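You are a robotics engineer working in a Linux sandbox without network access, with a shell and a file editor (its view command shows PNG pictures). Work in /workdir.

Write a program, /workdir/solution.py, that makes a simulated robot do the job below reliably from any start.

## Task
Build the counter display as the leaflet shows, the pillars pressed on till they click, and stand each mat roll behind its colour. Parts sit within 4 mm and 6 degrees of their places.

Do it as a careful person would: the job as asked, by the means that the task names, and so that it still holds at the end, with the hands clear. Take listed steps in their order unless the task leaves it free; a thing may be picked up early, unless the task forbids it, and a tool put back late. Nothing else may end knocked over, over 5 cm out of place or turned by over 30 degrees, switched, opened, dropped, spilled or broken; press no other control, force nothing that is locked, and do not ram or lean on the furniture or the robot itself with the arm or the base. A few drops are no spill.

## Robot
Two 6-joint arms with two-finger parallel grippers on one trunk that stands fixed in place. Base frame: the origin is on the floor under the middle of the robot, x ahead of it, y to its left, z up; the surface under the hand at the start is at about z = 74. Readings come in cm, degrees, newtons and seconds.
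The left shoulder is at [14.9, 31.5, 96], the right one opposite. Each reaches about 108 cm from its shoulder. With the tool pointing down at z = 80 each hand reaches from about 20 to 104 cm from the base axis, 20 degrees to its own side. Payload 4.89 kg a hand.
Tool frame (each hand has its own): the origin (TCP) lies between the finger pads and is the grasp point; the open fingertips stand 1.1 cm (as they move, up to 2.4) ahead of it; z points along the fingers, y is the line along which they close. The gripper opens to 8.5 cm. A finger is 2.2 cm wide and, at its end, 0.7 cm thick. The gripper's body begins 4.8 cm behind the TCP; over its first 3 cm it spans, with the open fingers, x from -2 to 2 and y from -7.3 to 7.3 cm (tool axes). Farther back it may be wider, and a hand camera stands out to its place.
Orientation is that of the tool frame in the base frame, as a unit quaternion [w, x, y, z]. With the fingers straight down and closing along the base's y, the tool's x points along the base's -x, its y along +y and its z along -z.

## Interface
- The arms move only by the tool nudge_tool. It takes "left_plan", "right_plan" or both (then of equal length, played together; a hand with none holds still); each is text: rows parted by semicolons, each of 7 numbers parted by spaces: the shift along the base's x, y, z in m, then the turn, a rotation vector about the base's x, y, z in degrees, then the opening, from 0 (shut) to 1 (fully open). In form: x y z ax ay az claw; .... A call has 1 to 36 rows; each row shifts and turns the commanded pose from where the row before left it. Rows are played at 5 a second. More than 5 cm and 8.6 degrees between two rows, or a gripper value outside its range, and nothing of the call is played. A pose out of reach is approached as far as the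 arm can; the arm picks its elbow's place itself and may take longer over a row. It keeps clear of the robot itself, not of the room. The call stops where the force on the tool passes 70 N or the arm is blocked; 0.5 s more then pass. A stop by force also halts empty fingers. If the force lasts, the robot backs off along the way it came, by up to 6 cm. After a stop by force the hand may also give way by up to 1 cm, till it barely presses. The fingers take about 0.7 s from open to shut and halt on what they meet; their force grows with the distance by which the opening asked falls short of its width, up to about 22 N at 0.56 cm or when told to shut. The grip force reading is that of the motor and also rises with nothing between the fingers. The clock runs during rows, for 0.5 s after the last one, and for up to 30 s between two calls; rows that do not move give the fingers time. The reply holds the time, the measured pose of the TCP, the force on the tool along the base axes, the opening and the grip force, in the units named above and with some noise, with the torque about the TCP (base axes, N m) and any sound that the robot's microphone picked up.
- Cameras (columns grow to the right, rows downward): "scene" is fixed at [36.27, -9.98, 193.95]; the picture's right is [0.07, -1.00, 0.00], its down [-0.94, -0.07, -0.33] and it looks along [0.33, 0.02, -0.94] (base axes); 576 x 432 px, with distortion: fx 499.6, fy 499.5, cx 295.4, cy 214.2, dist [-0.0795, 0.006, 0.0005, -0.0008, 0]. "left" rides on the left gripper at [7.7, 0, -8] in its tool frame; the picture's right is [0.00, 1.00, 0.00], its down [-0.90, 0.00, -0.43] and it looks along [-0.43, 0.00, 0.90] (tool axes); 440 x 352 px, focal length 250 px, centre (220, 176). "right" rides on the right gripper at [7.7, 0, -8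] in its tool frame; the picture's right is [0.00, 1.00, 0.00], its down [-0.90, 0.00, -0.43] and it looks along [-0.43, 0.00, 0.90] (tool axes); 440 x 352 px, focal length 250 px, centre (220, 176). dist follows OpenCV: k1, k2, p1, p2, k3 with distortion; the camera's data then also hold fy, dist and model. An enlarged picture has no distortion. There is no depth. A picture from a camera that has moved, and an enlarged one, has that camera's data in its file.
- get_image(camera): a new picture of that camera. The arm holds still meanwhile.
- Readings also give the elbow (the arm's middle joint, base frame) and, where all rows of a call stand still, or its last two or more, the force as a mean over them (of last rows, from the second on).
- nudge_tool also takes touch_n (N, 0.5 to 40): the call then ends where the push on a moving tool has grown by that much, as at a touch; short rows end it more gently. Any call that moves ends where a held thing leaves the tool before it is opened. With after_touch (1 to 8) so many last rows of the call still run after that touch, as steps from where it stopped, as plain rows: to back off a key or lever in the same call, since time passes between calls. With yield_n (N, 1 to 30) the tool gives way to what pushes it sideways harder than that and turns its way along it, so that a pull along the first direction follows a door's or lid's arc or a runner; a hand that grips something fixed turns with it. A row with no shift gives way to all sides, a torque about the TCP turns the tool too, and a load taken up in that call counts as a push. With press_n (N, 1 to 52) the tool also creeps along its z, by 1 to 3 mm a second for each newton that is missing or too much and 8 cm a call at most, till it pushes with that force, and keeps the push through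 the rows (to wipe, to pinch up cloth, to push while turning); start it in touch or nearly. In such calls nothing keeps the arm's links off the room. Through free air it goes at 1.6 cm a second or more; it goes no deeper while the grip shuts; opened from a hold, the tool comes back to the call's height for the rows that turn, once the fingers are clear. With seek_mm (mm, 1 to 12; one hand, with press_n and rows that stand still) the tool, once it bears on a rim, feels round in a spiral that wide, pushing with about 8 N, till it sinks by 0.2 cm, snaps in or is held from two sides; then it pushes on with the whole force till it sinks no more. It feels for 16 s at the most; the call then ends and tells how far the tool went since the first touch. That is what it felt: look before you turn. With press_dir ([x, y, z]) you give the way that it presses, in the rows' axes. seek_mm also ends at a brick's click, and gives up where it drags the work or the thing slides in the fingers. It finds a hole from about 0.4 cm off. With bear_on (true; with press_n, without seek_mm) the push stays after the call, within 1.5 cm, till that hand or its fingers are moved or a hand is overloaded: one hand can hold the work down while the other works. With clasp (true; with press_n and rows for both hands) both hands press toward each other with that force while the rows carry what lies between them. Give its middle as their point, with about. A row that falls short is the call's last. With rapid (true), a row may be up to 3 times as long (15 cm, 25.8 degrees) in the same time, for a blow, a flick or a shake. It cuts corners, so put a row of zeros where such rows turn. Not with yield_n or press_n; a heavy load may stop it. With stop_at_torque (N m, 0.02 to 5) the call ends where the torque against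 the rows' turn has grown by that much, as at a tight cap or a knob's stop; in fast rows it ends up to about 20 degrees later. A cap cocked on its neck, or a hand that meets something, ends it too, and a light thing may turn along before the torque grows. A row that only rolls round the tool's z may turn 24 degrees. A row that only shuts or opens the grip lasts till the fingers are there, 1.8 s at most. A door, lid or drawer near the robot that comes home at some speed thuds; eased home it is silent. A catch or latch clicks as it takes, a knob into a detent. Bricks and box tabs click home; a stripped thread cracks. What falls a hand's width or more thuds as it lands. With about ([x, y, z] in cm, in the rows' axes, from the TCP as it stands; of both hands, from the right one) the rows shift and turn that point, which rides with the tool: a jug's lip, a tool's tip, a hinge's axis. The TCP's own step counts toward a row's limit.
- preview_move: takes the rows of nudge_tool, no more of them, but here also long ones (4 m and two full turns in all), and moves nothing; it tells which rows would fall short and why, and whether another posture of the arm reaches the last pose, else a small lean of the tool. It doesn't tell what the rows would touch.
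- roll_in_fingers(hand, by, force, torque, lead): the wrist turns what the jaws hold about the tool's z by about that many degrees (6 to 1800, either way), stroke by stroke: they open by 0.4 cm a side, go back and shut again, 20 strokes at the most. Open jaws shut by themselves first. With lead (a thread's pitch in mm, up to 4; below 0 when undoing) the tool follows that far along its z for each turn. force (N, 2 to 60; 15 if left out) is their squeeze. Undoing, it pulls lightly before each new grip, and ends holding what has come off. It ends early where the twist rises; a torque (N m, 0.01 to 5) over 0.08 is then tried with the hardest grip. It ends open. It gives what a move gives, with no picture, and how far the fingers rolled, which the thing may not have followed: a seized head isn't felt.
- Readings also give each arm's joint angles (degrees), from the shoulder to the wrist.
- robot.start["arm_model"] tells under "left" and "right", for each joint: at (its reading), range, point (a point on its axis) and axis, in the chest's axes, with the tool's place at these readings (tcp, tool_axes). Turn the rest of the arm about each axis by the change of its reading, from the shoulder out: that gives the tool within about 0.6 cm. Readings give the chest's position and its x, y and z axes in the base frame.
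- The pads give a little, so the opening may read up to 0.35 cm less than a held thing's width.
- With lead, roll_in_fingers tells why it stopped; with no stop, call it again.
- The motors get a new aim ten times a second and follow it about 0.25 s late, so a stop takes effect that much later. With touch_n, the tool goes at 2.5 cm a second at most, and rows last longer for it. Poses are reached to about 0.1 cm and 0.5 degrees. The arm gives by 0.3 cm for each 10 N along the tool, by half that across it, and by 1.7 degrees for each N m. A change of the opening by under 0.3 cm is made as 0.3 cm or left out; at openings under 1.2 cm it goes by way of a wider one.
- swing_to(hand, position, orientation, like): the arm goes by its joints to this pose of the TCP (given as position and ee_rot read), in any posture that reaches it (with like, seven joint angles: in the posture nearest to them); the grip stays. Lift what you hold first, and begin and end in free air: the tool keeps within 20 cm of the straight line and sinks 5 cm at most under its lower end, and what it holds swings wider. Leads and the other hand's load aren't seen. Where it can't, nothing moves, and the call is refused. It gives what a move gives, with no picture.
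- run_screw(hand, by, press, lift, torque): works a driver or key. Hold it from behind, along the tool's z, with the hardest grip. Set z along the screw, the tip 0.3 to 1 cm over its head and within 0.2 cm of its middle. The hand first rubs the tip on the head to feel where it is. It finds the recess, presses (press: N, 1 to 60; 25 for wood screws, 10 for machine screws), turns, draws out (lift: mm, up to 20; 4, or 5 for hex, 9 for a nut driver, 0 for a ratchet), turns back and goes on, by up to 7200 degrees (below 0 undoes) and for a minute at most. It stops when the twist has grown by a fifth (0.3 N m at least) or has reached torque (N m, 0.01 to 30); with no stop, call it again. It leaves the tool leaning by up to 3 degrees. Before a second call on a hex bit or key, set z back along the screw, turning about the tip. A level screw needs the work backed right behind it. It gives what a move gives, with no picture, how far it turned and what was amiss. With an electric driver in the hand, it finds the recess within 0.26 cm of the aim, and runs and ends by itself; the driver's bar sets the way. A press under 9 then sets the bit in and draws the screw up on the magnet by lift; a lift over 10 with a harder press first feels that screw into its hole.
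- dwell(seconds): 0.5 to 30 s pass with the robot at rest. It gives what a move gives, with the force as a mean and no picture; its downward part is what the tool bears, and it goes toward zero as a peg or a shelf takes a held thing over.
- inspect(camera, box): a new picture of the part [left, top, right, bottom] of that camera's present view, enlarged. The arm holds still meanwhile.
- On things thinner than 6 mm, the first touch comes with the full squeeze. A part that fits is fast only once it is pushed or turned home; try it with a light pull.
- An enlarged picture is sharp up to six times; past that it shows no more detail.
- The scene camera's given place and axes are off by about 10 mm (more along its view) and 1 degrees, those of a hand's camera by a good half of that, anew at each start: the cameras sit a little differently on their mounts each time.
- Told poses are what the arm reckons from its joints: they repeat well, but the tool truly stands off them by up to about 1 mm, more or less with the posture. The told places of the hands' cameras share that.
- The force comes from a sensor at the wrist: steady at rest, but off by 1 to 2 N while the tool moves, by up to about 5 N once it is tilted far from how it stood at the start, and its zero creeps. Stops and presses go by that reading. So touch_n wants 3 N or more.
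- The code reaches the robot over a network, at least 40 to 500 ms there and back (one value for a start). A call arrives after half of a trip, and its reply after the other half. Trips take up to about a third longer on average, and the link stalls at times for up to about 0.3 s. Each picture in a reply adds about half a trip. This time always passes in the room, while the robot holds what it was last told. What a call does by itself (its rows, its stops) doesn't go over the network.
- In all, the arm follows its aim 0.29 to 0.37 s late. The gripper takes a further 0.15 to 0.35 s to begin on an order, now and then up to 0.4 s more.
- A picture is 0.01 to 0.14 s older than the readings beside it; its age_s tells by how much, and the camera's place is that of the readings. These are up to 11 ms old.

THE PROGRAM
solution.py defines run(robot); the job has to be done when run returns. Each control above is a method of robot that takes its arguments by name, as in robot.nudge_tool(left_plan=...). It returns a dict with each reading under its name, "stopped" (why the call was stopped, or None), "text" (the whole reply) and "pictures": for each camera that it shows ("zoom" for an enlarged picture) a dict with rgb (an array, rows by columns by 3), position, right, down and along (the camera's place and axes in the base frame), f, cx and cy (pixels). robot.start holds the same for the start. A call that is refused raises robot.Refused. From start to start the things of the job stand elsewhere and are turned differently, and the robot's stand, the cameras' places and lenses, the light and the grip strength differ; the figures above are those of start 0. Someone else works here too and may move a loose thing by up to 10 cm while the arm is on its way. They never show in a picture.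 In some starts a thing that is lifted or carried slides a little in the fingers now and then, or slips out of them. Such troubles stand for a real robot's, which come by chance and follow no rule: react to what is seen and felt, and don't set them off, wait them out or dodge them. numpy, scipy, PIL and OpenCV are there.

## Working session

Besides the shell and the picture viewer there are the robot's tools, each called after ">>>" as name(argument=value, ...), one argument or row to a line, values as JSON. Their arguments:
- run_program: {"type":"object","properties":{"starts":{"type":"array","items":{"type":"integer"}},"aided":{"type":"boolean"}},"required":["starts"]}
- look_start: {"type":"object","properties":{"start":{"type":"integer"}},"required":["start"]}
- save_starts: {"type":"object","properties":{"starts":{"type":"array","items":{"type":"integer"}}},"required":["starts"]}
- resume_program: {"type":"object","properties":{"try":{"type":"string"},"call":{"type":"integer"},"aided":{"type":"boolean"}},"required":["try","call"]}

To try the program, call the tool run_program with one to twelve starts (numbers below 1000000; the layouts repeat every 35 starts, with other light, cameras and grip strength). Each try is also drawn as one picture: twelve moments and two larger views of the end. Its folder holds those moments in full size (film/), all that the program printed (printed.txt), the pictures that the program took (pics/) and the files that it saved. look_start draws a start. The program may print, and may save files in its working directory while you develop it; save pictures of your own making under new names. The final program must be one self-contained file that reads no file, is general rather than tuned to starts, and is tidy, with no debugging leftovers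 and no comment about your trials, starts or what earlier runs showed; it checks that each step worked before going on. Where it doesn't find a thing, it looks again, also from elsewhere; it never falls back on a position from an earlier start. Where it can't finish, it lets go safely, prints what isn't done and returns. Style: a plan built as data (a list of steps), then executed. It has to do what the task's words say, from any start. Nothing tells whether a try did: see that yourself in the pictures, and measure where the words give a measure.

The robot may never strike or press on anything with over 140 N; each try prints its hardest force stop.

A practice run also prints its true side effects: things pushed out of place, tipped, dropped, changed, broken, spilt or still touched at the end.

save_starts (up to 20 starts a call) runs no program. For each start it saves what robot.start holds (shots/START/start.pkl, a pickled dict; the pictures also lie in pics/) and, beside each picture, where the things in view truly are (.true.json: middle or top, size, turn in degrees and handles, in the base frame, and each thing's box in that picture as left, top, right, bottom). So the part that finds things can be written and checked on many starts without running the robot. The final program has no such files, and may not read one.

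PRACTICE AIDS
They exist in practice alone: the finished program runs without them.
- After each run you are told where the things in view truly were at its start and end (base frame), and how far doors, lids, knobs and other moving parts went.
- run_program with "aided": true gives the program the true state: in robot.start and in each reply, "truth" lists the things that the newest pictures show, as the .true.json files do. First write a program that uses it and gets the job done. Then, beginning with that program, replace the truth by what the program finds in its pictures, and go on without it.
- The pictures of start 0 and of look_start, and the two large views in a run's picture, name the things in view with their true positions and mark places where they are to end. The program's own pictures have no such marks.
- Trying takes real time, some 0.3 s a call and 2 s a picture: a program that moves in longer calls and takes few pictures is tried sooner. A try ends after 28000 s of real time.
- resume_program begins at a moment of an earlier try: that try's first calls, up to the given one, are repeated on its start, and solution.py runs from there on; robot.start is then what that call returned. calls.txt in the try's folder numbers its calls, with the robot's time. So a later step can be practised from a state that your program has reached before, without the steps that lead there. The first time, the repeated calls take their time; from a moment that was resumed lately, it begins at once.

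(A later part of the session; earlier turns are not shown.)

```bash
cd /workdir && cat src/p3_vision.py
```

```text
# ---------------------------------------------------------------- pictures

TABLE_COLOUR = np.array([120, 150, 180], np.float32)
HUES = [(TABLE, -0.22, 0.18), (FLOOR, -0.27, -0.21), (WHITE, 0.02, -0.03), (WOOD, 0.22, -0.32),
        (RED, 1.0, -0.08), (PINK, 0.45, 0.13), (PURPLE, 0.4, 0.45), (PURPLE, 0.8, 0.7)]


def white_balance(colour, usual):
    """The gains that give the table its known colour; the usual ones where it hardly shows."""
    red, green, blue = colour.transpose(2, 0, 1)
    table = (blue > 1.2 * red) & (blue > 1.07 * green) & (green > 1.06 * red) & (blue > 80)
    return TABLE_COLOUR / np.median(colour[table], axis=0) if table.mean() > 0.15 else usual


def colour_labels(colour):
    red, green, blue = np.log(colour + 6).transpose(2, 0, 1)
    misfit = [(red - green - a) ** 2 + (blue - green - b) ** 2 for _, a, b in HUES]
    labels = np.array([hue[0] for hue in HUES], np.uint8)[np.argmin(misfit, axis=0)]
    light, blueness = colour.mean(2), blue - red
    labels[(labels == WHITE) & (blueness > 0.08) & (light < 215)] = TABLE
    labels[(labels & (WHITE | TABLE) > 0) & (light < 112 - 115 * blueness.clip(0, 0.5))] = DARK
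    return labels


class Picture:
    """A hand camera's picture: its colours, their labels and the camera's pose."""

    def __init__(self, shot, pose, gains):
        self.pose, self.focal = pose, shot["f"]
        self.centre = np.array([shot["cx"], shot["cy"]]) - 0.5
        self.size = np.array(shot["rgb"].shape[1::-1])
        colour = cv2.GaussianBlur(np.float32(shot["rgb"]), (0, 0), 0.7)
        self.gains = white_balance(colour, gains)
        self.colour = colour * self.gains
        self.labels = colour_labels(self.colour)

    def project(self, points):
        local = (points - self.pose[:3, 3]) @ self.pose[:3, :3]
        depth = np.maximum(local[..., 2], 0.5)
        return self.focal * local[..., :2] / depth[..., None] + self.centre, depth

    def ahead(self, solid):
        """The corners of that part of a solid which lies ahead of the camera."""
        corners = solid.corners()
        depth = (corners - self.pose[:3, 3]) @ self.pose[:3, 2] - 2
        front = depth > 0
        share = depth[front, None] / (depth[front, None] - depth[~front])
        cuts = corners[front, None] + share[..., None] * (corners[~front] - corners[front, None])
        return np.vstack([corners[front], cuts.reshape(-1, 3)])

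    def read(self, image, pixels, mode=cv2.INTER_NEAREST):
        return cv2.remap(image, np.float32(pixels), None, mode, borderValue=0)

    def rays(self, step):
        """The directions, in the camera's frame, through the middles of squares so many pixels wide."""
        columns, rows = np.meshgrid(*(np.arange((step - 1) / 2, length, step) for length in self.size))
        rays = np.dstack([columns - self.centre[0], rows - self.centre[1], 0 * rows + self.focal])
        return rays / np.linalg.norm(rays, axis=2, keepdims=True)

    def blot(self, balls, margin):
        """Takes the labels off what these balls cover."""
        centres = apply(inv(self.pose), balls[:, :3])
        ahead = (centres[:, 2] > 0) & (np.linalg.norm(centres, axis=1) > balls[:, 3] + 3)
        centres, radii = centres[ahead], balls[ahead, 3] + margin
        along = self.rays(4) @ centres.T
        covered = np.uint8(((centres ** 2).sum(1) - along ** 2 < radii ** 2).any(2))
        self.labels[cv2.resize(covered, self.size.tolist(), interpolation=cv2.INTER_NEAREST) > 0] = 0

    def labels_without(self, solids):
        labels = self.labels.copy()
        for corners in map(self.ahead, solids):
            if len(corners):
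                hull = cv2.convexHull(np.int32(self.project(corners)[0] + 0.5))
                cv2.fillConvexPoly(labels, hull, 0)
                cv2.polylines(labels, [hull], True, 0, 3)
        return labels


# ---------------------------------------------------------------- searching the table

CELL = 0.5
GRID = np.stack(np.meshgrid(np.arange(48, 135, CELL), np.arange(-66, 66, CELL), indexing="ij"), -1)


def at_height(flat, height):
    return np.concatenate([flat, np.full(flat.shape[:-1] + (1,), TABLE_TOP + height)], -1)


def evidence(pictures, known, height, colours):
    """For each place at this height, how many pictures show: anything, these colours, others."""
    masks = [solid for thing in known for solid in thing.solids()
             if (solid.colours or WHITE | DARK | TABLE) & colours or solid.corners()[:, 2].max() > TABLE_TOP + height + 1]
    points = at_height(GRID, height)
    labels = np.stack([p.read(p.labels_without(masks), p.project(points)[0]) for p in pictures])
    shown = (labels > 0, labels & colours > 0, (labels > 0) & (labels & (colours | FLOOR) == 0))
    return [np.float32(count.sum(0)) for count in shown]


def mean_over(region, counts):
    return cv2.filter2D(counts, -1, np.float32(region / region.sum()), borderType=cv2.BORDER_CONSTANT)


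def table_share(pictures, known, width):
    """For each place, how much of a square this wide around it shows the bare table."""
    seen, table, _ = evidence(pictures, known, 0.0, TABLE)
    square = np.ones((int(width / CELL) | 1,) * 2)
    return mean_over(square, table / np.maximum(seen, 1)) / (mean_over(square, seen.clip(0, 1)) + 0.1)


def search(pictures, known, kind, rest, layers, yaws):
    """The likeliest places for a thing that rests so: its sections filled, their surroundings not."""
    reach = int((np.linalg.norm(Thing(kind, rest).corners()[:, :2], axis=1).max() + 2) / CELL)
    steps = np.arange(-reach, reach + 1) * CELL
    window = np.stack(np.meshgrid(steps, steps, indexing="ij"), -1)
    counts = [evidence(pictures, known, *layer) for layer in layers]
    on_table = table_share(pictures, known, 12 + 2 * reach * CELL) > 0.12
    totals = []
    for yaw in yaws:
        thing, total = Thing(kind, shift(z=TABLE_TOP) @ turn(z=yaw) @ rest), 0
        for (height, _), (seen, alike, other) in zip(layers, counts):
            points = at_height(window, height)
            gap = thing.gap(points)
            for hole in thing.solids(HOLES):
                off_centre = np.linalg.norm((points - hole.pose[:3, 3])[..., :2], axis=-1)
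                gap = np.maximum(gap, hole.half[0] - off_centre)
            inside, around = gap < 0.1, (gap > 0.4) & (gap < 1.4)
            filled = mean_over(inside, alike) / (mean_over(inside, seen) + 0.4)
            clear = (mean_over(around, other) + 0.1) / (mean_over(around, seen) + 0.2)
            total = total + on_table * filled * clear / len(layers)
        totals.append(total)
    best, turns = np.max(totals, axis=0), np.argmax(totals, axis=0)
    for _ in range(4):
        cell = np.unravel_index(best.argmax(), best.shape)
        pose = shift(*GRID[cell], TABLE_TOP) @ turn(z=yaws[turns[cell]]) @ rest
        yield best[cell], Thing(kind, pose)
        best = best * (np.linalg.norm(GRID - GRID[cell], axis=-1) > reach * CELL)


# ---------------------------------------------------------------- fitting outlines

ROUGH, FINE = (1.2, 0.8, 0.5, 0.3), (0.5, 0.3, 0.2, 0.15)  # how far off edges are sought, in turn


def outline(picture, solid):
    """Points on a solid's outline and the outward directions there in the picture."""
    corners, eye = picture.ahead(solid), apply(inv(solid.pose), picture.pose[:3, 3])
    edge_on = abs(eye[solid.half.argmin()]) < 0.2 * np.linalg.norm(eye)
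    if not len(corners) or (edge_on and solid.half.min() < 0.25 and not solid.is_rod):
        return np.zeros((0, 3)), np.zeros((0, 2))
    pixels = picture.project(corners)[0]
    first = cv2.convexHull(np.float32(pixels), returnPoints=False)[:, 0]
    second = np.roll(first, -1)
    sides = pixels[second] - pixels[first]
    lengths = np.hypot(*sides.T) + 1e-9
    normals = sides[:, ::-1] * [1, -1] / lengths[:, None]
    lengths = np.minimum(lengths, 900)
    ends = np.cumsum(lengths)
    along = np.linspace(0, ends[-1], int(max(ends[-1] / 6, 20)), endpoint=False)
    side = np.searchsorted(ends, along)
    left = ((ends[side] - along) / lengths[side])[:, None]
    return corners[first[side]] * left + corners[second[side]] * (1 - left), normals[side]


def hole_outline(picture, hole):
    """Points on the rim of what shows through a hole, and the directions into it."""
    corners = hole.corners()
    rims = picture.project(corners)[0].reshape(2, -1, 2)
    tangents = (np.roll(rims, -1, 1) - np.roll(rims, 1, 1)).reshape(-1, 2)
    normals = tangents[:, ::-1] * [1, -1] / (np.hypot(*tangents.T)[:, None] + 1e-9)
    normals *= np.sign((normals * (rims.mean(1, keepdims=True) - rims).reshape(-1, 2)).sum(1))[:, None]
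    eye, local = apply(inv(hole.pose), picture.pose[:3, 3]), apply(inv(hole.pose), corners)
    opposite = local + (eye - local) * (2 * local[:, 2:] / (local[:, 2:] - eye[2]))
    shows = np.hypot(*opposite[:, :2].T) < hole.half[0]
    return corners[shows], normals[shows]


def expected_edges(picture, thing, scene):
    """The points of a thing's outline that should show: point, direction and inner colours."""
    eye, parts = picture.pose[:3, 3], []
    own = thing.solids()
    around = [solid for other in scene if other is not thing for solid in other.solids()]
    rims = [(s, s, *outline(picture, s)) for s in own if s.colours]
    rims += [(own[0], hole, *hole_outline(picture, hole)) for hole in thing.solids(HOLES)]
    for owner, rim, points, normals in rims:
        pixels = picture.project(points)[0]
        inside = ((pixels > 3) & (pixels < picture.size - 4)).all(1)
        parts += [np.column_stack([points, normals, np.full((len(points), 2), [
            rim.colours, next(k for k, s in enumerate(own) if s is owner)])])[inside]]
    edges = np.vstack(parts)
    edges = edges[::len(edges) // 400 + 1]
    points, normals, colours, owners = edges[:, :3], edges[:, 3:5], np.uint8(edges[:, 5]), edges[:, 6]
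    pixels, depth = picture.project(points)
    beside = points + (normals @ picture.pose[:3, :2].T) * (3 * depth / picture.focal)[:, None]
    solids = own + around
    others = owners != np.arange(len(solids))[:, None]
    margins = [-0.06] * len(own) + [0.1] * len(around)
    hidden = np.array([s.entry(eye, points, m) for s, m in zip(solids, margins)]) < 1 - 0.3 / depth
    behind = np.where(others, [s.entry(eye, beside, 0 if s.colours else -0.03) for s in solids], np.inf)
    backdrop = np.array([s.colours for s in solids])[behind.argmin(0)] * np.isfinite(behind.min(0))
    shows = ~(hidden & others).any(0) & ((backdrop == 0) | (colours & backdrop != backdrop))
    return points[shows], normals[shows], colours[shows]


def measure_edges(picture, points, normals, colours, span):
    """How many pixels outward of each point its edge lies: NaN if none, nothing if unseen."""
    pixels, depth = picture.project(points)
    reach = np.maximum(span * picture.focal / depth, 2.0)
    steps = np.arange(-int(2 * reach.max()) - 6, int(2 * reach.max()) + 7) / 2
    lines = pixels[:, None] + steps[:, None] * normals[:, None]
    across = (normals[:, ::-1] * [1, -1])[:, None]
    profile = sum(picture.read(picture.colour, lines + k * across, cv2.INTER_LINEAR) for k in (-1, 0, 1))
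    labels = picture.read(picture.labels, lines)
    change = (profile[:, 6:-4] - profile[:, 4:-6]) / 3
    tint = profile[:, :-10] / (np.linalg.norm(profile[:, :-10], axis=2, keepdims=True) + 1)
    slope = np.linalg.norm(change - 0.78 * tint * (change * tint).sum(2, keepdims=True), axis=2)
    inner, outer = labels[:, :-10], labels[:, 10:]
    steps = steps[5:-5]
    step_out = (inner & colours[:, None] > 0) & (outer & colours[:, None] == 0) & (outer > 0)
    # The pillars mirror their surroundings and the base's sides are white too: there the shade tells.
    light = np.log(profile[..., 2] + 1)
    drop = (light[:, :-10] - light[:, 10:]) * (outer > 0)
    dimmed = (np.maximum.accumulate(light, 1) - light)[:, :-10] > 0.12
    dark, white = colours[:, None] == DARK, colours[:, None] == WHITE
    step_out |= dark & (inner & (DARK | TABLE | WHITE) > 0) & (drop < -0.14)
    step_out |= white & (inner == WHITE) & (drop > 0.08)
    step_out &= ~(white & dimmed)
    # In a glare the wood is nearly white, but still warmer than what is beside it.
    warmth = np.log(profile[..., 0] + 1) - light
    cooler = (warmth[:, :-10] > 0.1) & (warmth[:, 10:] < np.minimum(warmth[:, :-10] - 0.13, 0.1))
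    step_out |= (colours[:, None] == WOOD) & (inner == WHITE) & (outer > 0) & cooler
    peak = (slope >= np.roll(slope, 1, 1)) & (slope >= np.roll(slope, -1, 1)) & (slope > 3)
    merit = np.sqrt(slope) * step_out * peak * np.maximum(1 - (steps / reach[:, None]) ** 2, 0)
    best, row = merit.argmax(1).clip(1, len(steps) - 2), np.arange(len(points))
    before, top, after = (slope[row, best + k] for k in (-1, 0, 1))
    offsets = steps[best] + 0.25 * (before - after) / np.minimum(before - 2 * top + after, -1e-6)
    middle = len(steps) // 2
    seen = (inner[:, middle] > 0) & (outer[:, middle] > 0)
    return np.where(merit[row, best] > 0, offsets, np.nan), seen


class Freedom:
    """One unknown motion that things or cameras share, each about its own pivot."""

    def __init__(self, movers, spread, pivots=None):
        self.movers, self.spread = movers, np.array(spread, float)
        pivots = pivots or [mover.pose for mover in movers]
        self.pivots = [inv(mover.pose) @ pivot for mover, pivot in zip(movers, pivots)]
        self.amount = np.zeros(6)

    def effect(self, mover, points, pulls):
        if mover not in self.movers:
            return np.zeros((len(points), 6))
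        frame = mover.pose @ self.pivots[self.movers.index(mover)]
        twist = np.radians(np.cross(points - frame[:3, 3], pulls))
        return np.hstack([pulls @ frame[:3, :3], twist @ frame[:3, :3]]) * self.spread

    def move(self, amount):
        self.amount += amount
        for mover, pivot in zip(self.movers, self.pivots):
            mover.pose = mover.pose @ pivot @ offset(amount * self.spread) @ inv(pivot)


def sliding(things, spread=2.0):
    """The freedom of things that may shift and turn together on the table."""
    pivot = shift(*things[0].middle())
    spin = 0 if things[0].is_rod() and not things[0].is_lying() else 8 * spread
    return Freedom(things, [spread, spread, 0, 0, 0, spin], [pivot] * len(things))


def fit(pictures, things, freedoms, scene, spans):
    """Moves things and cameras within their freedoms till the outlines lie on the edges seen."""
    for span in spans:
        effects, errors, weights = [np.zeros((0, 6 * len(freedoms)))], [np.zeros(0)], [np.zeros(0)]
        for picture, thing in product(pictures, things):
            points, normals, colours = expected_edges(picture, thing, scene)
            if len(points) < 5:
                continue
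            offsets = measure_edges(picture, points, normals, colours, span)[0]
            found = np.isfinite(offsets)
            points, normals, offsets = points[found], normals[found], offsets[found]
            pixels, depth = picture.project(points)
            slant = -((pixels - picture.centre) * normals).sum(1) / picture.focal
            pulls = np.column_stack([normals, slant]) @ picture.pose[:3, :3].T
            noise = np.hypot(0.4 * depth / picture.focal, max(0.015, (span - 0.2) / 4))
            effect = np.hstack([f.effect(thing, points, pulls) - f.effect(picture, points, pulls)
                                for f in freedoms])
            effects.append(effect / noise[:, None])
            errors.append(offsets * depth / picture.focal / noise)
            weights.append(np.full(len(points), min(1, 30 / (len(points) + 1))))
        effect, error, weight = np.vstack(effects), np.concatenate(errors), np.concatenate(weights)
        moved = np.concatenate([f.amount for f in freedoms])
        step = np.zeros(len(moved))
        for tolerance in (8, 4, 2, 1.5, 1.5):
            trusted = effect.T * weight / (1 + ((error - effect @ step) / tolerance) ** 2) ** 2
            step = np.linalg.solve(trusted @ effect + np.eye(len(step)), trusted @ error - moved)
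        for freedom, amount in zip(freedoms, step.reshape(-1, 6)):
            freedom.move(amount)


def support(pictures, things, scene, span=0.15):
    """The share of the things' outlines that is seen where it is expected."""
    found = expected = 0
    for picture, thing in product(pictures, things):
        points, normals, colours = expected_edges(picture, thing, scene)
        if len(points):
            offsets, seen = measure_edges(picture, points, normals, colours, span)
            found, expected = found + np.isfinite(offsets[seen]).sum(), expected + seen.sum()
    return found / (expected + 5)


def likeness(picture, thing):
    """The share of a thing's area in a picture that has the colours which the thing has there."""
    solids, eye = thing.solids(), picture.pose[:3, 3]
    points = eye + picture.rays(4).reshape(-1, 3) @ picture.pose[:3, :3].T
    entries = np.array([solid.entry(eye, points, 0.02 * bool(solid.colours)) for solid in solids])
    colours = np.array([solid.colours for solid in solids])[entries.argmin(0)] * np.isfinite(entries.min(0))
    labels = picture.labels[2::4, 2::4].ravel()
    return np.count_nonzero(labels & colours) / (np.count_nonzero(labels * colours) + 1)


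def needed(thing):
    """The support that confirms a thing. The deck needs more: a hole further on it looks alike."""
    return 0.72 if thing.kind == "deck" else 0.45


def follow(pictures, things, group, scene, spread=2.0):
    """Fits things near their place, and the group that moves along; tells whether they are there."""
    before, results = [member.pose for member in group], []
    for spans, doubt in ((FINE, 0), ((1.2, 0.8) + FINE, 0.03)):
        fit(pictures, things, [sliding(group, spread)], scene, spans)
        results.append((support(pictures, things, scene) - doubt, [member.pose for member in group]))
        for member, pose in zip(group, before):
            member.pose = pose
        if results[-1][0] > 0.85:
            break
    score, poses = max(results, key=lambda result: result[0])
    if score > needed(things[0]):
        for member, pose in zip(group, poses):
            member.pose = pose
    return score > needed(things[0])


# ---------------------------------------------------------------- finding things

ALL_ROUND, HALF_ROUND = np.arange(0, 360, 6), np.arange(0, 180, 6)


def lying(radius, length):
    return shift(-length / 2, 0, radius) @ turn(y=90)


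# For each kind the ways it may rest: its pose, the sections that give it away, the turns to try.
RESTS = {
    "base": [(np.eye(4), [(1.8, WHITE)], HALF_ROUND)],
    "deck": [(shift(z=height), [(height + 0.5, WOOD)], ALL_ROUND) for height in (0, 8)],
    "roll holder": [(np.eye(4), [(3.0, WOOD)], HALF_ROUND)],
    "card": [(shift(z=1.6), [(13.1, RED), (16.1, RED)], np.arange(-180, 0, 4))],
    "leaflet": [(np.eye(4), [(0.3, WHITE | WOOD | PINK | RED)], np.arange(-126, -53, 4))],
    "pillar": [(np.eye(4), [(h, DARK) for h in (1.0, 3.0, 5.5)], [0]),
               (lying(1.0, 7.0), [(1.0, DARK)], np.arange(0, 360, 12))],
    **{kind: [(shift(z=0.6), [(15.4, colour)], [0]),
              (lying(1.6, 15.0), [(1.6, colour | WHITE)], np.arange(0, 180, 8))]
       for kind, colour in zip(COLUMNS, (RED, PINK, PURPLE))},
}


def reversed_rod(rod):
    """The same rod, turned end for end on the spot."""
    pivot = shift(*rod.middle())
    return Thing(rod.kind, pivot @ turn(z=180) @ inv(pivot) @ rod.pose)


def variants(thing):
    """The poses that a search does not tell apart."""
    if thing.kind == "leaflet":
        return [Thing(thing.kind, thing.pose @ shift(x)) for x in (0, -6, 6)]
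    return [thing, reversed_rod(thing)] if thing.kind == "pillar" else [thing]


def find(kind, pictures, known, rests=None):
    """The thing of this kind that the pictures show best besides the known ones, and how well."""
    best = (0, None)
    for rest in rests or RESTS[kind]:
        for score, thing in search(pictures, known, kind, *rest):
            if score < max(best[0], 0.15):
                break
            for guess in variants(thing):
                vague = (4, 3, 2) if kind == "leaflet" else ()
                fit(pictures, [guess], [sliding([guess], 4.0)], known, vague + ROUGH)
                merit = np.sqrt(score) * support(pictures, [guess], known, 0.2)
                best = max(best, (merit, guess), key=lambda pair: pair[0])
    return best


HEIGHTS = np.arange(0.5, 26)
FLIPS = [np.eye(4), turn(x=180), turn(y=180), turn(z=180)]


def fillings(pictures, known, kind):
    """The likeliest poses in which a part fills the space that has its colours in all pictures."""
    part, known = Thing(kind, np.eye(4)), [thing for thing in known if thing.kind != "base"]
    solids = [solid for solid in part.solids() if solid.colours & ~WHITE]
    spaces, points = {}, {}
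    for colours in {solid.colours for solid in solids}:
        seen, alike, _ = np.stack([evidence(pictures, known, height, colours) for height in HEIGHTS], 1)
        spaces[colours] = gaussian_filter((alike / (seen + 1)) ** 2, 0.6)
        inside = np.vstack([solid.balls()[:, :3] for solid in solids if solid.colours == colours])
        points[colours] = inside - part.middle()
    origin, steps = np.array([TABLE_TOP + HEIGHTS[0], *GRID[0, 0]]), np.array([1, CELL, CELL])
    size, dice = np.linalg.norm(part.solids()[0].half), np.random.default_rng(0)
    promise = gaussian_filter(spaces[solids[-1].colours], size / 4 / steps)

    def filled(turns, middles):
        cells = {colours: ((at @ turns.as_matrix().transpose(0, 2, 1) + middles[:, None])[..., [2, 0, 1]] - origin) / steps
                 for colours, at in points.items()}
        return sum(map_coordinates(spaces[colours], at.T, order=1).mean(0) for colours, at in cells.items())

    for _ in range(3):
        cell = np.array(np.unravel_index(promise.argmax(), promise.shape))
        turns, middles = Rotation.random(3000, dice), np.tile((cell * steps + origin)[[1, 2, 0]], (3000, 1))
        for spread in 0.4 * 0.7 ** np.arange(8):
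            turns = Rotation.from_rotvec(dice.normal(0, spread, middles.shape)) * turns
            middles = middles + dice.normal(0, spread * size, middles.shape)
            best = np.argsort(-filled(turns, middles))[:50].repeat(20)
            turns, middles = turns[best], middles[best]
        pose = shift(*middles[0]) @ turn(*turns[0].as_rotvec(degrees=True))
        yield from (Thing(kind, pose @ flip @ shift(*-part.middle())) for flip in FLIPS)
        promise[:, np.linalg.norm(GRID - middles[0, :2], axis=-1) < size] = 0


def tumbling(part, spread=2.0):
    """The freedom of a part that may have come to rest in any way."""
    return Freedom([part], [spread] * 3 + [8 * spread] * 3, [shift(*part.middle())])


def find_fallen(kind, pictures, known):
    """Like find, for a part that may rest anywhere and at any slant."""
    guesses = list(fillings(pictures, known, kind))
    for guess in guesses:
        fit(pictures, [guess], [tumbling(guess)], known, (2, 1.5) + ROUGH + FINE)
    return max(((support(pictures, [guess], known, 0.2), guess) for guess in guesses), key=lambda pair: pair[0])


def face_front(base, pictures):
    """Turns the model of the base so that its recesses lie where their rims show."""
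    rims = np.vstack([1.7 * circle(24) + (x, y, 1.9) for x, y in RECESSES])

    def brightness(pose):
        values = []
        for picture in pictures:
            pixels = picture.project(apply(pose, rims)[None])[0]
            light = picture.read(picture.colour, pixels, cv2.INTER_LINEAR).mean(2)
            values.append(light[picture.read(picture.labels, pixels) & (WHITE | DARK) > 0])
        return np.concatenate(values).mean()

    base.pose = min(base.pose, base.pose @ turn(z=180), key=brightness)
```

```bash
cd /workdir && cat src/p4_motion.py
```

```text
# ---------------------------------------------------------------- the arms

def camera_pose(shot):
    pose = shift(*shot["position"])
    axes = np.column_stack([shot["right"], shot["down"], shot["along"]])
    pose[:3, :3] = Rotation.from_matrix(axes).as_matrix()
    return pose


class Arm:
    """One arm: its readings, its camera and what it holds."""

    def __init__(self, robot, side):
        self.robot, self.side = robot, side
        self.load, self.in_hand = None, None
        self.grip, self.origin = None, None  # which grip the load is held with, and where it was
        self.heard = ""
        self.mount, self.hand_margin = np.eye(4), 0.7
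        self.gains = np.ones(3, np.float32)
        self.read(robot.start)
        self.opening = self.gap
        told_tool = camera_pose(robot.start["pictures"][side]) @ inv(CAMERA)
        self.camera_shift = shift(*self.tool[:3, 3] - told_tool[:3, 3])

    def read(self, reply):
        w, x, y, z = reply[self.side + "_ee_rot"]
        tool = shift(*reply[self.side + "_position"])
        tool[:3, :3] = Rotation.from_quat([x, y, z, w]).as_matrix()
        self.set_tool(tool)
        self.gap = reply[self.side + "_finger_gap"]
        self.heard += str(reply.get("heard") or "")

    def call(self, control, **arguments):
        try:
            return getattr(self.robot, control)(**arguments)
        except self.robot.Refused as refusal:
            raise Trouble(f"refused: {refusal}") from None

    def set_tool(self, tool):
        self.tool = tool
        if self.load:
            self.load.pose = tool @ self.in_hand

    def hold(self, thing):
        self.load = thing
        self.in_hand = inv(self.tool) @ thing.pose if thing else None

    def holds(self, part):
        width = HANDLING[part.kind].width
        return 0.8 * width - 0.2 < self.gap < width + 0.4

    def check_load(self):
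        if self.load and not self.holds(self.load):
            raise Trouble(f"the {self.load.kind} has slipped out of the fingers")

    def carried(self):
        """The balls of hand and load in the tool frame."""
        load = Thing(self.load.kind, self.in_hand).solids()[:2] if self.load else []
        return np.vstack([hand_balls(self.gap)] + [solid.balls() for solid in load])

    def balls(self, tool=None):
        centres, radii = arm_balls(self.side, self.tool if tool is None else tool, self.carried())
        return np.nan_to_num(np.column_stack([centres[0], radii]))

    def load_rows(self):
        """Which of the balls belong to the load."""
        return slice(len(hand_balls(0)), len(self.carried()))

    def play(self, poses, opening=None, **options):
        """Goes through these poses; tells whether the motion was stopped on the way."""
        self.opening = self.opening if opening is None else opening
        claw = min(self.opening / FULL_GAP, 1)
        rows = [" ".join(f"{value:.5f}" for value in (*(b - a)[:3, 3] / 100, *turn_between(a, b), claw))
                for a, b in zip([self.tool] + poses, poses)]
        for first in range(0, len(rows), 36):
            plan = {self.side + "_plan": "; ".join(rows[first:first + 36])}
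            reply = self.call("nudge_tool", **plan, **options)
            self.read(reply)
            self.check_load()
            if reply["stopped"]:
                return True
        return False

    def take_way(self, way, opening=None):
        if self.play(way + way[-1:], opening) or distance(self.tool, way[-1]) > 1.5:
            raise Trouble("the arm was stopped on its way")

    def go(self, goal, step=2.0):
        self.take_way(straight(self.tool, goal, step))

    def feel(self, goal, force, step=0.5):
        """Goes straight on till the goal or a touch; tells whether it touched."""
        return self.play(straight(self.tool, goal, step), touch_n=force)

    def seek(self, force):
        """Feels round for the way in, then pushes straight down with this force."""
        self.play([self.tool] * 3, press_n=force, press_dir=[0, 0, -1], seek_mm=6)

    def set_opening(self, opening):
        self.play([self.tool], opening)

    def picture(self, around=None):
        """A picture of the hand's camera, enlarged around these points if any are given."""
        if around is None:
            shot = self.call("get_image", camera=self.side)["pictures"][self.side]
        else:
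            shot = self.call("inspect", camera=self.side, box=self.box_around(around))["pictures"]["zoom"]
        camera = self.camera_shift @ camera_pose(shot)
        self.set_tool(camera @ inv(CAMERA))
        picture = Picture(shot, camera @ self.mount, self.gains)
        hand = hand_balls(self.gap)
        picture.blot(np.column_stack([apply(self.tool, hand[:, :3]), hand[:, 3]]), self.hand_margin)
        self.gains = picture.gains
        return picture

    def box_around(self, points):
        whole = self.robot.start["pictures"][self.side]
        size = np.array(whole["rgb"].shape[1::-1])
        local = apply(inv(self.tool @ CAMERA @ self.mount), points)
        pixels = whole["f"] * local[:, :2] / np.maximum(local[:, 2:], 1) + (whole["cx"], whole["cy"])
        low, high = (pixels.min(0) - 12).clip(0, size), (pixels.max(0) + 12).clip(0, size)
        extent = size * np.clip(((high - low) / size).max(), 0.2, 1)
        corner = ((low + high - extent) / 2).clip(0, size - extent)
        return [int(value) for value in (*corner, *(corner + extent))]


# ---------------------------------------------------------------- keeping clear

FAR = 4.0


def clearance(side, tools, carried, things, other_arm=None):
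    """For each tool pose the least gap to the things and the other arm; -inf if out of reach."""
    tools = np.reshape(tools, (-1, 4, 4))
    gaps, within = np.full(len(tools), -np.inf), reachable(side, tools)
    if not within.any():
        return gaps
    centres, radii = arm_balls(side, tools[within], carried)
    radii = np.broadcast_to(radii, centres.shape[:2])
    least = np.full(radii.shape, FAR)
    for thing in things:
        corners = thing.corners()
        low, high = corners.min(0), corners.max(0)
        near = (np.abs(centres - (low + high) / 2) < (high - low) / 2 + radii[..., None] + FAR).all(-1)
        if near.any():
            least[near] = np.minimum(least[near], thing.gap(centres[near]) - radii[near])
    if other_arm is not None:
        apart = cdist(centres.reshape(-1, 3), other_arm[:, :3]) - other_arm[:, 3]
        least = np.minimum(least, apart.min(1).reshape(least.shape) - radii - 2)
    gaps[within] = least.min(1)
    return gaps


def strain(side, tools):
    """A cost that grows as the joints near their limits."""
    joints = solve_arm(side, tools)[0]
    margin = np.minimum(joints - JOINT_LOW, JOINT_HIGH - joints)
    return np.nan_to_num((np.maximum(1 - margin / 20, 0) ** 2).sum(1), nan=np.inf)


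def joint_way(side, start, goal):
    """The poses after start on the way by the joints, each within one row of the last."""
    first, last = solve_arm(side, [start, goal])[0]
    count = int(np.abs(last - first).max() / 8) + 1
    while True:
        way = [tool_at(side, first + (last - first) * k / count) for k in range(1, count)] + [goal]
        longest = max(max(distance(a, b) / 4.4, np.linalg.norm(turn_between(a, b)) / 8)
                      for a, b in zip([start] + way, way))
        if longest <= 1:
            return way
        count = int(count * longest) + 1


def plain_exits(side, end):
    """Ways out of a tight place, upward and towards the shoulder: cost, corner, last pose."""
    inward = (apply(MIRROR[side], SHOULDER) - end[:3, 3]) * [1, 1, 0]
    inward /= np.linalg.norm(inward)
    for up, back in product((0, 3, 6, 10, 14, 19, 25, 32), (0, 7, 16, 28)):
        for early in (0, 0.5) if up and back else (0,):
            yield up + 1.2 * back + early, shift(z=up * early) @ end, shift(*up * UP + back * inward) @ end


def odd_exits(side, end):
    """The plain ways out and many more, in all directions and with the tool turning."""
    yield from plain_exits(side, end)
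    dice = np.random.default_rng(0)
    for _ in range(300):
        way, spin = dice.uniform((-15, -15, 0), (15, 15, 25)), dice.normal(0, (12, 12, 70))
        corner = placed(turn(z=spin[2] * dice.random()) @ end, end[:3, 3] + UP * way[2] * dice.random())
        yield np.linalg.norm(way) + np.linalg.norm(spin) / 5, corner, placed(turn(*spin) @ end, end[:3, 3] + way)


def route(side, start, goal, gaps):
    """A way of one row per pose from start to goal, judged by the function gaps."""
    def free(exits, end):
        allowed, found, options = min(gaps([end])[0] - 0.1, 1.0), [], list(exits(side, end))
        for (cost, corner, via), room in zip(options, gaps([via for _, _, via in options])):
            if room > 2:
                way = [pose for a, b in ((end, corner), (corner, via)) if not np.allclose(a, b)
                       for pose in straight(a, b, 3)]
                rooms = gaps(way + [via])
                drags = any(room < -0.6 and np.hypot(*(pose - end)[:2, 3]) > 0.1 for pose, room in zip(way, rooms))
                if rooms.min() > allowed and not drags:
                    found.append((cost + 25 * (room < 2.8), way))
        return sorted(found, key=lambda pair: pair[0])[:45]

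    first = []
    if not reachable(side, start)[0]:
        near = [start @ offset(sign * size * row) for size in (1, 2.5, 4) for sign in (-1, 1)
                for row in np.diag([1, 1, 1, 2, 2, 2])]
        start = max(near, key=lambda tool: gaps([tool])[0])
        first = [start]
    if not reachable(side, [start, goal]).all():
        raise Trouble("the pose is out of reach")
    for exits in (plain_exits, odd_exits):
        pairs = product(free(exits, start), free(exits, goal))
        for (_, out), (_, into) in sorted(pairs, key=lambda pair: pair[0][0] + pair[1][0]):
            way = joint_way(side, ([start] + out)[-1], ([goal] + into)[-1])
            if gaps(way).min() > 2:
                return first + out + out[-1:] + way + ([goal] + into)[::-1]
    raise Trouble("no free way")


def viewpoints(side, point, away):
    """Tool poses whose camera sees this point, clear of the fingers, from so far away."""
    heading = np.degrees(np.arctan2(*(point - apply(MIRROR[side], SHOULDER))[1::-1]))
    turns = [pointing(heading + aside, tilt, roll) for tilt in (0, 15, 30, 45)
             for aside in ((-45, 0, 45) if tilt else (0,)) for roll in range(-180, 180, 20)]
    sight = apply(CAMERA, np.array([0, -0.14, 0.99]) * away)
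    return np.array([placed(tool, point - tool[:3, :3] @ sight) for tool in turns])


# ---------------------------------------------------------------- choosing grips

APPROACH = 5.0


@dataclass
class Handling:
    """How a kind of part is gripped. A grip is a cost and the tool's pose on the part."""
    width: float
    opening: float
    twins: list
    grips: list
    give: float = 1.0  # how freely the part sits across the pads


def grip(point, tilt, ahead, heading=0):
    """The tool, leaning by tilt, with this point of the part so far ahead of its TCP."""
    return shift(*point) @ pointing(heading, tilt) @ shift(z=-ahead)


def tip_grip(height, tilt, radius):
    """A grip with the fingertips' corners only, as a rod that lies on the table needs it."""
    sine, cosine = np.sin(np.radians(abs(tilt))), np.cos(np.radians(tilt))
    return grip((0, 0, height), tilt, fingertip(2 * radius) - (radius - 0.17 - 1.1 * cosine) / sine)


def either_way(*tilts):
    return sorted({sign * tilt for tilt in tilts for sign in (1, -1)})


def blind(tilt):
    """The cost of a grip that puts the camera over a rod's top, from where it misses the seat."""
    return BLIND * (tilt < -10)


BLIND = 20
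ABOUT_AXIS = [turn(z=angle) for angle in range(0, 360, 15)]
ROLL_HANDLING = Handling(
    3.2, 4.7, ABOUT_AXIS + [twin @ shift(z=15) @ turn(x=180) for twin in ABOUT_AXIS],
    [(abs(tilt - 20) / 10 + cost, grip((0, 0, height), tilt, ahead)) for tilt in (0, 10, 20, 30, 45)
     for cost, height, ahead in ((0, 13.0, 0.8), (0.4, 13.8, 1.3))]
    + [(5 + blind(tilt), tip_grip(11.5, tilt, 1.6)) for tilt in either_way(45, 60)]
    + [(6 + abs(height - 7.5), tip_grip(height, 90, 1.6)) for height in (4.5, 7.5, 10.5)])
HANDLING = {
    "pillar": Handling(
        2.0, 3.8, ABOUT_AXIS,
        [(abs(tilt - 10) / 30 + blind(tilt), grip((0, 0, 4.4), tilt, 0.7)) for tilt in either_way(0, 15, 30, 45)]
        + [(2 + abs(tilt) / 40 + blind(tilt), tip_grip(4.2, tilt, 1.0)) for tilt in either_way(45, 55, 65)]
        + [(4, tip_grip(height, tilt, 1.0)) for height in (1.5, 3.0, 4.5) for tilt in either_way(90)]),
    "deck": Handling(
        1.5, 3.6, [np.eye(4)],
        [(abs(tilt) / 25 + abs(x) / 3,
          grip((x, SLOT, 0.8 + 1.1 * np.sin(np.radians(abs(tilt)))), tilt, fingertip(1.5), heading))
         for x in either_way(0, 3) for tilt in either_way(0, 15, 30, 45) for heading in (0, 180)]),
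    "card": Handling(
        0.4, 6.0, [np.eye(4), turn(z=180)],
        [(abs(tilt) / 40 + abs(x) / 6, grip((x, 0, 13.3), tilt, 0.9))
         for x in either_way(0, 3.5, 6.5) for tilt in either_way(0, 20, 40, 55, 70)],
        give=0.2),
    **dict.fromkeys(COLUMNS, ROLL_HANDLING),
}
SKEWS = either_way(0, 6, 12, 17, 22)


def rise_to_free(thing, things, room=0.9):
    """How far a thing must go straight up to be so far clear of the others."""
    balls = np.vstack([solid.balls() for solid in thing.solids()[:2]])
    for rise in np.arange(2, 20, 0.5):
        points = balls[:, :3] + rise * UP
        if min((other.gap(points) - balls[:, 3]).min() for other in things) > room:
            break
    return rise


class Stance:
    """A part at a place, and what it costs to grip it or let it go there."""

    def __init__(self, part, things, headroom=0.0, skews=(0,)):
        self.part, self.things, self.skews = part, things, skews
        self.handling = HANDLING[part.kind]
        self.rise = rise_to_free(part, things)
        self.lift = self.rise + headroom
        self.escape = rise_to_free(part, things, 2.8)
        self.known = {}

    def best(self, side, number):
        """The cost and the tool's pose for one of the part's grips, in its best variant."""
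        if (side, number) not in self.known:
            hold = self.handling.grips[number][1]
            square = [self.part.pose @ twin @ hold for twin in self.handling.twins]
            tools = np.array([placed(turn(z=skew) @ tool, tool[:3, 3]) for skew in self.skews for tool in square])
            costs = np.repeat(np.abs(self.skews) / 2.5, len(self.handling.twins)) + self.costs(side, tools)
            self.known[side, number] = costs.min(), tools[costs.argmin()]
        return self.known[side, number]

    def gripped(self, side, number):
        """The part's pose, turned into the twin on which this grip is best."""
        return self.best(side, number)[1] @ inv(self.handling.grips[number][1])

    def costs(self, side, tools):
        raised = shift(z=self.lift) @ tools
        costs = 2 * strain(side, tools) + strain(side, raised) + np.where(tools[:, 2, 2] < -0.2, 0, np.inf)
        costs += np.minimum(strain(side, shift(z=self.escape) @ tools), 2) / 2
        able = np.isfinite(costs)
        if able.any():
            hand = hand_balls(self.handling.opening)
            near = [tools[able] @ shift(z=-back) for back in (0, 1.5, 3, APPROACH)]
            above = [shift(z=self.lift * share) @ tools[able] for share in (0.3, 0.6, 1)]
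            own = clearance(side, near, hand, [self.part, THE_TABLE]).reshape(4, -1).min(0)
            gaps = clearance(side, near + above, hand, self.things).reshape(7, -1).min(0)
            roll = solve_arm(side, tools[able])[0][:, 5]
            costs[able] += np.where((own > 0.15) & (gaps > 0.2), 3 * np.maximum(1 - gaps, 0) + np.abs(roll) / 400, np.inf)
        return costs


def choose_grip(source, target, tried=()):
    """The cheapest way to carry a part with one grip: cost, side, grip number."""
    best = (np.inf, None, None)
    grips = source.handling.grips
    for number in np.argsort([cost for cost, _ in grips]):
        for side in MIRROR:
            cost = grips[number][0] + 0.7 * tried.count((side, number))
            for stance in (source, target):
                cost += stance.best(side, number)[0] if cost < best[0] else 0
            if cost < best[0]:
                best = (cost, side, number)
    return best
```

```bash
cd /workdir && cat src/p5_cell.py
```

```text
# ---------------------------------------------------------------- the workplace

# Poses of the right hand; the left one's are their mirror images.
PARKED = shift(45, -55, 110) @ DOWN
OVERVIEWS = [shift(60, -25, 113) @ pointing(0, 5), shift(77, -38, 111) @ pointing(90, 0),
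             shift(75, -8, 110) @ pointing(-90, 0)]
OTHER_VIEWS = [shift(62, -46, 112) @ pointing(0, 5), shift(86, -24, 112) @ pointing(0, 10, 140),
               shift(66, -4, 112) @ pointing(10, 5)]
LOOSE = ["leaflet", "deck", "card", *COLUMNS, *COLUMNS, "roll holder"] + ["pillar"] * 4


def mirrored(side, pose):
    return MIRROR[side] @ pose @ MIRROR[side]


class Workplace:
    """The two arms and what is known of the things on the table."""

    def __init__(self, robot):
        self.arms = {side: Arm(robot, side) for side in MIRROR}
        self.things = [UNSEEN]
        self.display = []  # the base and the parts that sit on it
        self.table = None  # the outline of the table top, as far as it was seen
        self.tried, self.setbacks = [], 0  # the grips and the troubles of the present step
        self.dice = np.random.default_rng(0)

    def other(self, arm):
        return next(other for other in self.arms.values() if other is not arm)

    def loaded(self):
        return [arm for arm in self.arms.values() if arm.load]

    def all_but(self, *excepted):
        return [thing for thing in self.things if thing not in excepted]

    def loose(self, kind):
        return [thing for thing in self.all_but(*self.display) if thing.kind == kind]

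    def carrier(self):
        """The part of the display that the next parts go into."""
        return next((part for part in self.display if part.kind == "deck"), self.display[0])

    def seat(self, place):
        """A place on the base, told from the carrier."""
        return inv(self.carrier().pose) @ self.display[0].pose @ place

    def marks(self):
        """The parts that show best where the display stands."""
        return self.display if self.carrier().kind == "base" else [self.carrier()]

    # ---- moving

    def gaps(self, arm):
        carried, things = arm.carried(), self.all_but(arm.load) + [THE_TABLE]
        other = self.other(arm).balls()
        return lambda tools: clearance(arm.side, tools, carried, things, other)

    def travel(self, arm, goal, opening=None):
        arm.take_way(route(arm.side, arm.tool, goal, self.gaps(arm)), opening)

    def park(self, arm):
        goal = mirrored(arm.side, PARKED)
        if distance(arm.tool, goal) > 2:
            self.travel(arm, goal)

    def park_both(self):
        """Parks the arms in whichever order leaves each a free way."""
        first, second = self.arms.values()
        try:
            self.park(first)
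        except Trouble:
            self.park(second)
            self.park(first)
        self.park(second)

    def rise(self, arm, height):
        """Goes straight up by so much, or as far as that is free."""
        way = straight(arm.tool, shift(z=height) @ arm.tool)
        gaps = self.gaps(arm)([arm.tool] + way)
        free = np.logical_and.accumulate(gaps[1:] > min(gaps[0] - 0.1, 1.0))
        if free.any():
            arm.go(way[free.sum() - 1])

    def take_turn(self, side):
        self.park(self.other(self.arms[side]))
        return self.arms[side]

    # ---- looking

    def view(self, arm, subjects, distances, dislike):
        """Brings the camera to a free viewpoint on these things, the one disliked least."""
        spots = np.array([subject.middle() for subject in subjects])
        tools = np.concatenate([viewpoints(arm.side, spots.mean(0), away) for away in distances])
        tools = tools[reachable(arm.side, tools)]
        joints, eyes = solve_arm(arm.side, tools)[0], (tools @ CAMERA)[:, :3, 3]
        sights = spots.mean(0) - eyes
        sights /= np.linalg.norm(sights, axis=1, keepdims=True)
        working = self.other(arm).balls()
        solids = [solid for thing in self.all_but(UNSEEN, *subjects) + [THE_TABLE] for solid in thing.solids()]
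        solids += [Solid(shift(*ball[:3]), np.full(3, ball[3]), 0, True) for ball in working if ball[3] > 2]
        corners = subjects[0].solids()[0].corners()
        targets = np.vstack([spots, 0.2 * spots[0] + 0.8 * corners[::len(corners) // 8]])
        hidden = np.mean([np.min([s.entry(spot, eyes, 0.7) for s in solids], 0) < 1 for spot in targets], 0)
        effort = np.abs(joints - solve_arm(arm.side, arm.tool)[0]).max(1) / 150
        costs = dislike(sights, joints) + 10 * hidden + np.nan_to_num(effort) + 3 * strain(arm.side, tools)
        costs += self.dice.uniform(0, 2 * self.setbacks, len(costs))  # after a trouble: from elsewhere
        # The other arm may be at work: it needs room to go on downward.
        room = np.vstack([working, working - (0, 0, 6, 0)])
        free = clearance(arm.side, tools, arm.carried(), self.things + [THE_TABLE], room) > 3.5
        if not free.any():
            raise Trouble("no place to look from")
        self.travel(arm, tools[free][costs[free].argmin()])

    def overview(self, views):
        pictures = {}
        self.park_both()
        for side in MIRROR:
            arm, pictures[side] = self.take_turn(side), []
            for view in views:
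                self.travel(arm, mirrored(side, view), None if arm.load else FULL_GAP)
                pictures[side].append(arm.picture())
                pictures[side][-1].blot(arm.balls()[arm.load_rows()], 1.5)
        return pictures

    def calibrate(self):
        """Finds the base and, from pictures of it all round, how the cameras sit on the hands."""
        pictures = {side: [] for side in MIRROR}
        for views in (OVERVIEWS, OTHER_VIEWS):
            for side, more in self.overview(views).items():
                pictures[side] += more
            score, base = find("base", sum(pictures.values(), []), [])
            if score > 0.12:
                break
        else:
            raise Trouble("the base is not to be seen")
        for side in ("left", "right"):
            arm = self.take_turn(side)
            for roll in (85, 0, -85, -150):
                self.view(arm, [base], (36, 42),
                          lambda sights, joints: np.abs(joints[:, 5] - roll) / 20 + 4 * sights[:, 2])
                pictures[side].append(arm.picture())
        every = sum(pictures.values(), [])
        told = {side: pictures[side][0].pose for side in MIRROR}
        mounts = [Freedom(pictures[side], [0.6] * 6) for side in MIRROR]
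        fit(every, [base], mounts + [sliding([base])], [base], (2, 1.5, 1, 1, 0.7, 0.5, 0.3))
        face_front(base, every)
        score, deck = find("deck", every, [base])
        marks = [base, deck] if score > 0.3 else [base]
        fit(every, marks, mounts + [sliding([mark]) for mark in marks], marks, FINE)
        if min(support(pictures[side], [base], marks) for side in MIRROR) < 0.65:
            raise Trouble("the pictures of the base do not agree")
        for side, arm in self.arms.items():
            arm.mount = arm.mount @ inv(told[side]) @ pictures[side][0].pose
            arm.hand_margin = 0.35
        self.display, self.things = [base], [UNSEEN] + marks
        self.table = cv2.convexHull(np.float32(GRID[table_share(every, [], 6) > 0.75]))
        return every

    def survey(self, pictures=None):
        """Brings what is known up to date; looks from elsewhere too if anything is missing."""
        pictures = pictures or sum(self.overview(OVERVIEWS).values(), [])
        if not self.locate(pictures):
            self.things.append(UNSEEN)
            self.locate(pictures + sum(self.overview(OTHER_VIEWS).values(), []))

    def locate(self, pictures):
        """Keeps the things that are where they were and searches for the rest; True if none lack."""
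        held = [arm.load for arm in self.loaded()]
        scene = self.all_but(UNSEEN, *held)
        complete = self.locate_display(pictures, scene)
        if complete:
            self.display = [part for part in self.display if part.kind not in (*COLUMNS, "card")
                            or support(pictures, [part], scene, 0.8 if part.kind == "card" else 0.3) > 0.3]
        known = self.display + held + [
            thing for thing in self.all_but(UNSEEN, *self.display, *held)
            if thing.kind == "card holder" or follow(pictures, [thing], [thing], scene)]
        for number, kind in enumerate(LOOSE):
            if sum(thing.kind == kind for thing in known) <= LOOSE[:number].count(kind):
                score, thing = find(kind, pictures, known)
                if score < (0.42 if kind == "pillar" else 0.2):
                    complete = False
                    known += self.loose(kind) if kind == "leaflet" else []
                    continue
                known.append(thing)
                if kind == "card":
                    known = [other for other in known if other.kind != "card holder"]
                    known.append(Thing("card holder", thing.pose @ shift(z=-1.6)))
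        self.things = known
        for thing in self.all_but(*self.display):
            if thing.kind in COLUMNS:
                follow(pictures, [thing], [thing], known)
        return complete

    def locate_display(self, pictures, scene):
        carrier = self.carrier()
        if follow(pictures, self.marks(), self.display, scene):
            return True
        height = carrier.pose[2, 3] - TABLE_TOP
        _, layers, yaws = RESTS[carrier.kind][0]
        rest = shift(z=height), [(level + height, colours) for level, colours in layers], yaws
        held = [arm.load for arm in self.loaded()]
        score, found = find(carrier.kind, pictures, held, [rest])
        if score < 0.15:
            return False
        if carrier.kind == "base":
            face_front(found, pictures)
        motion = found.pose @ inv(carrier.pose)
        for part in self.display:
            part.pose = motion @ part.pose
        return follow(pictures, self.marks(), self.display, self.display + held)
```

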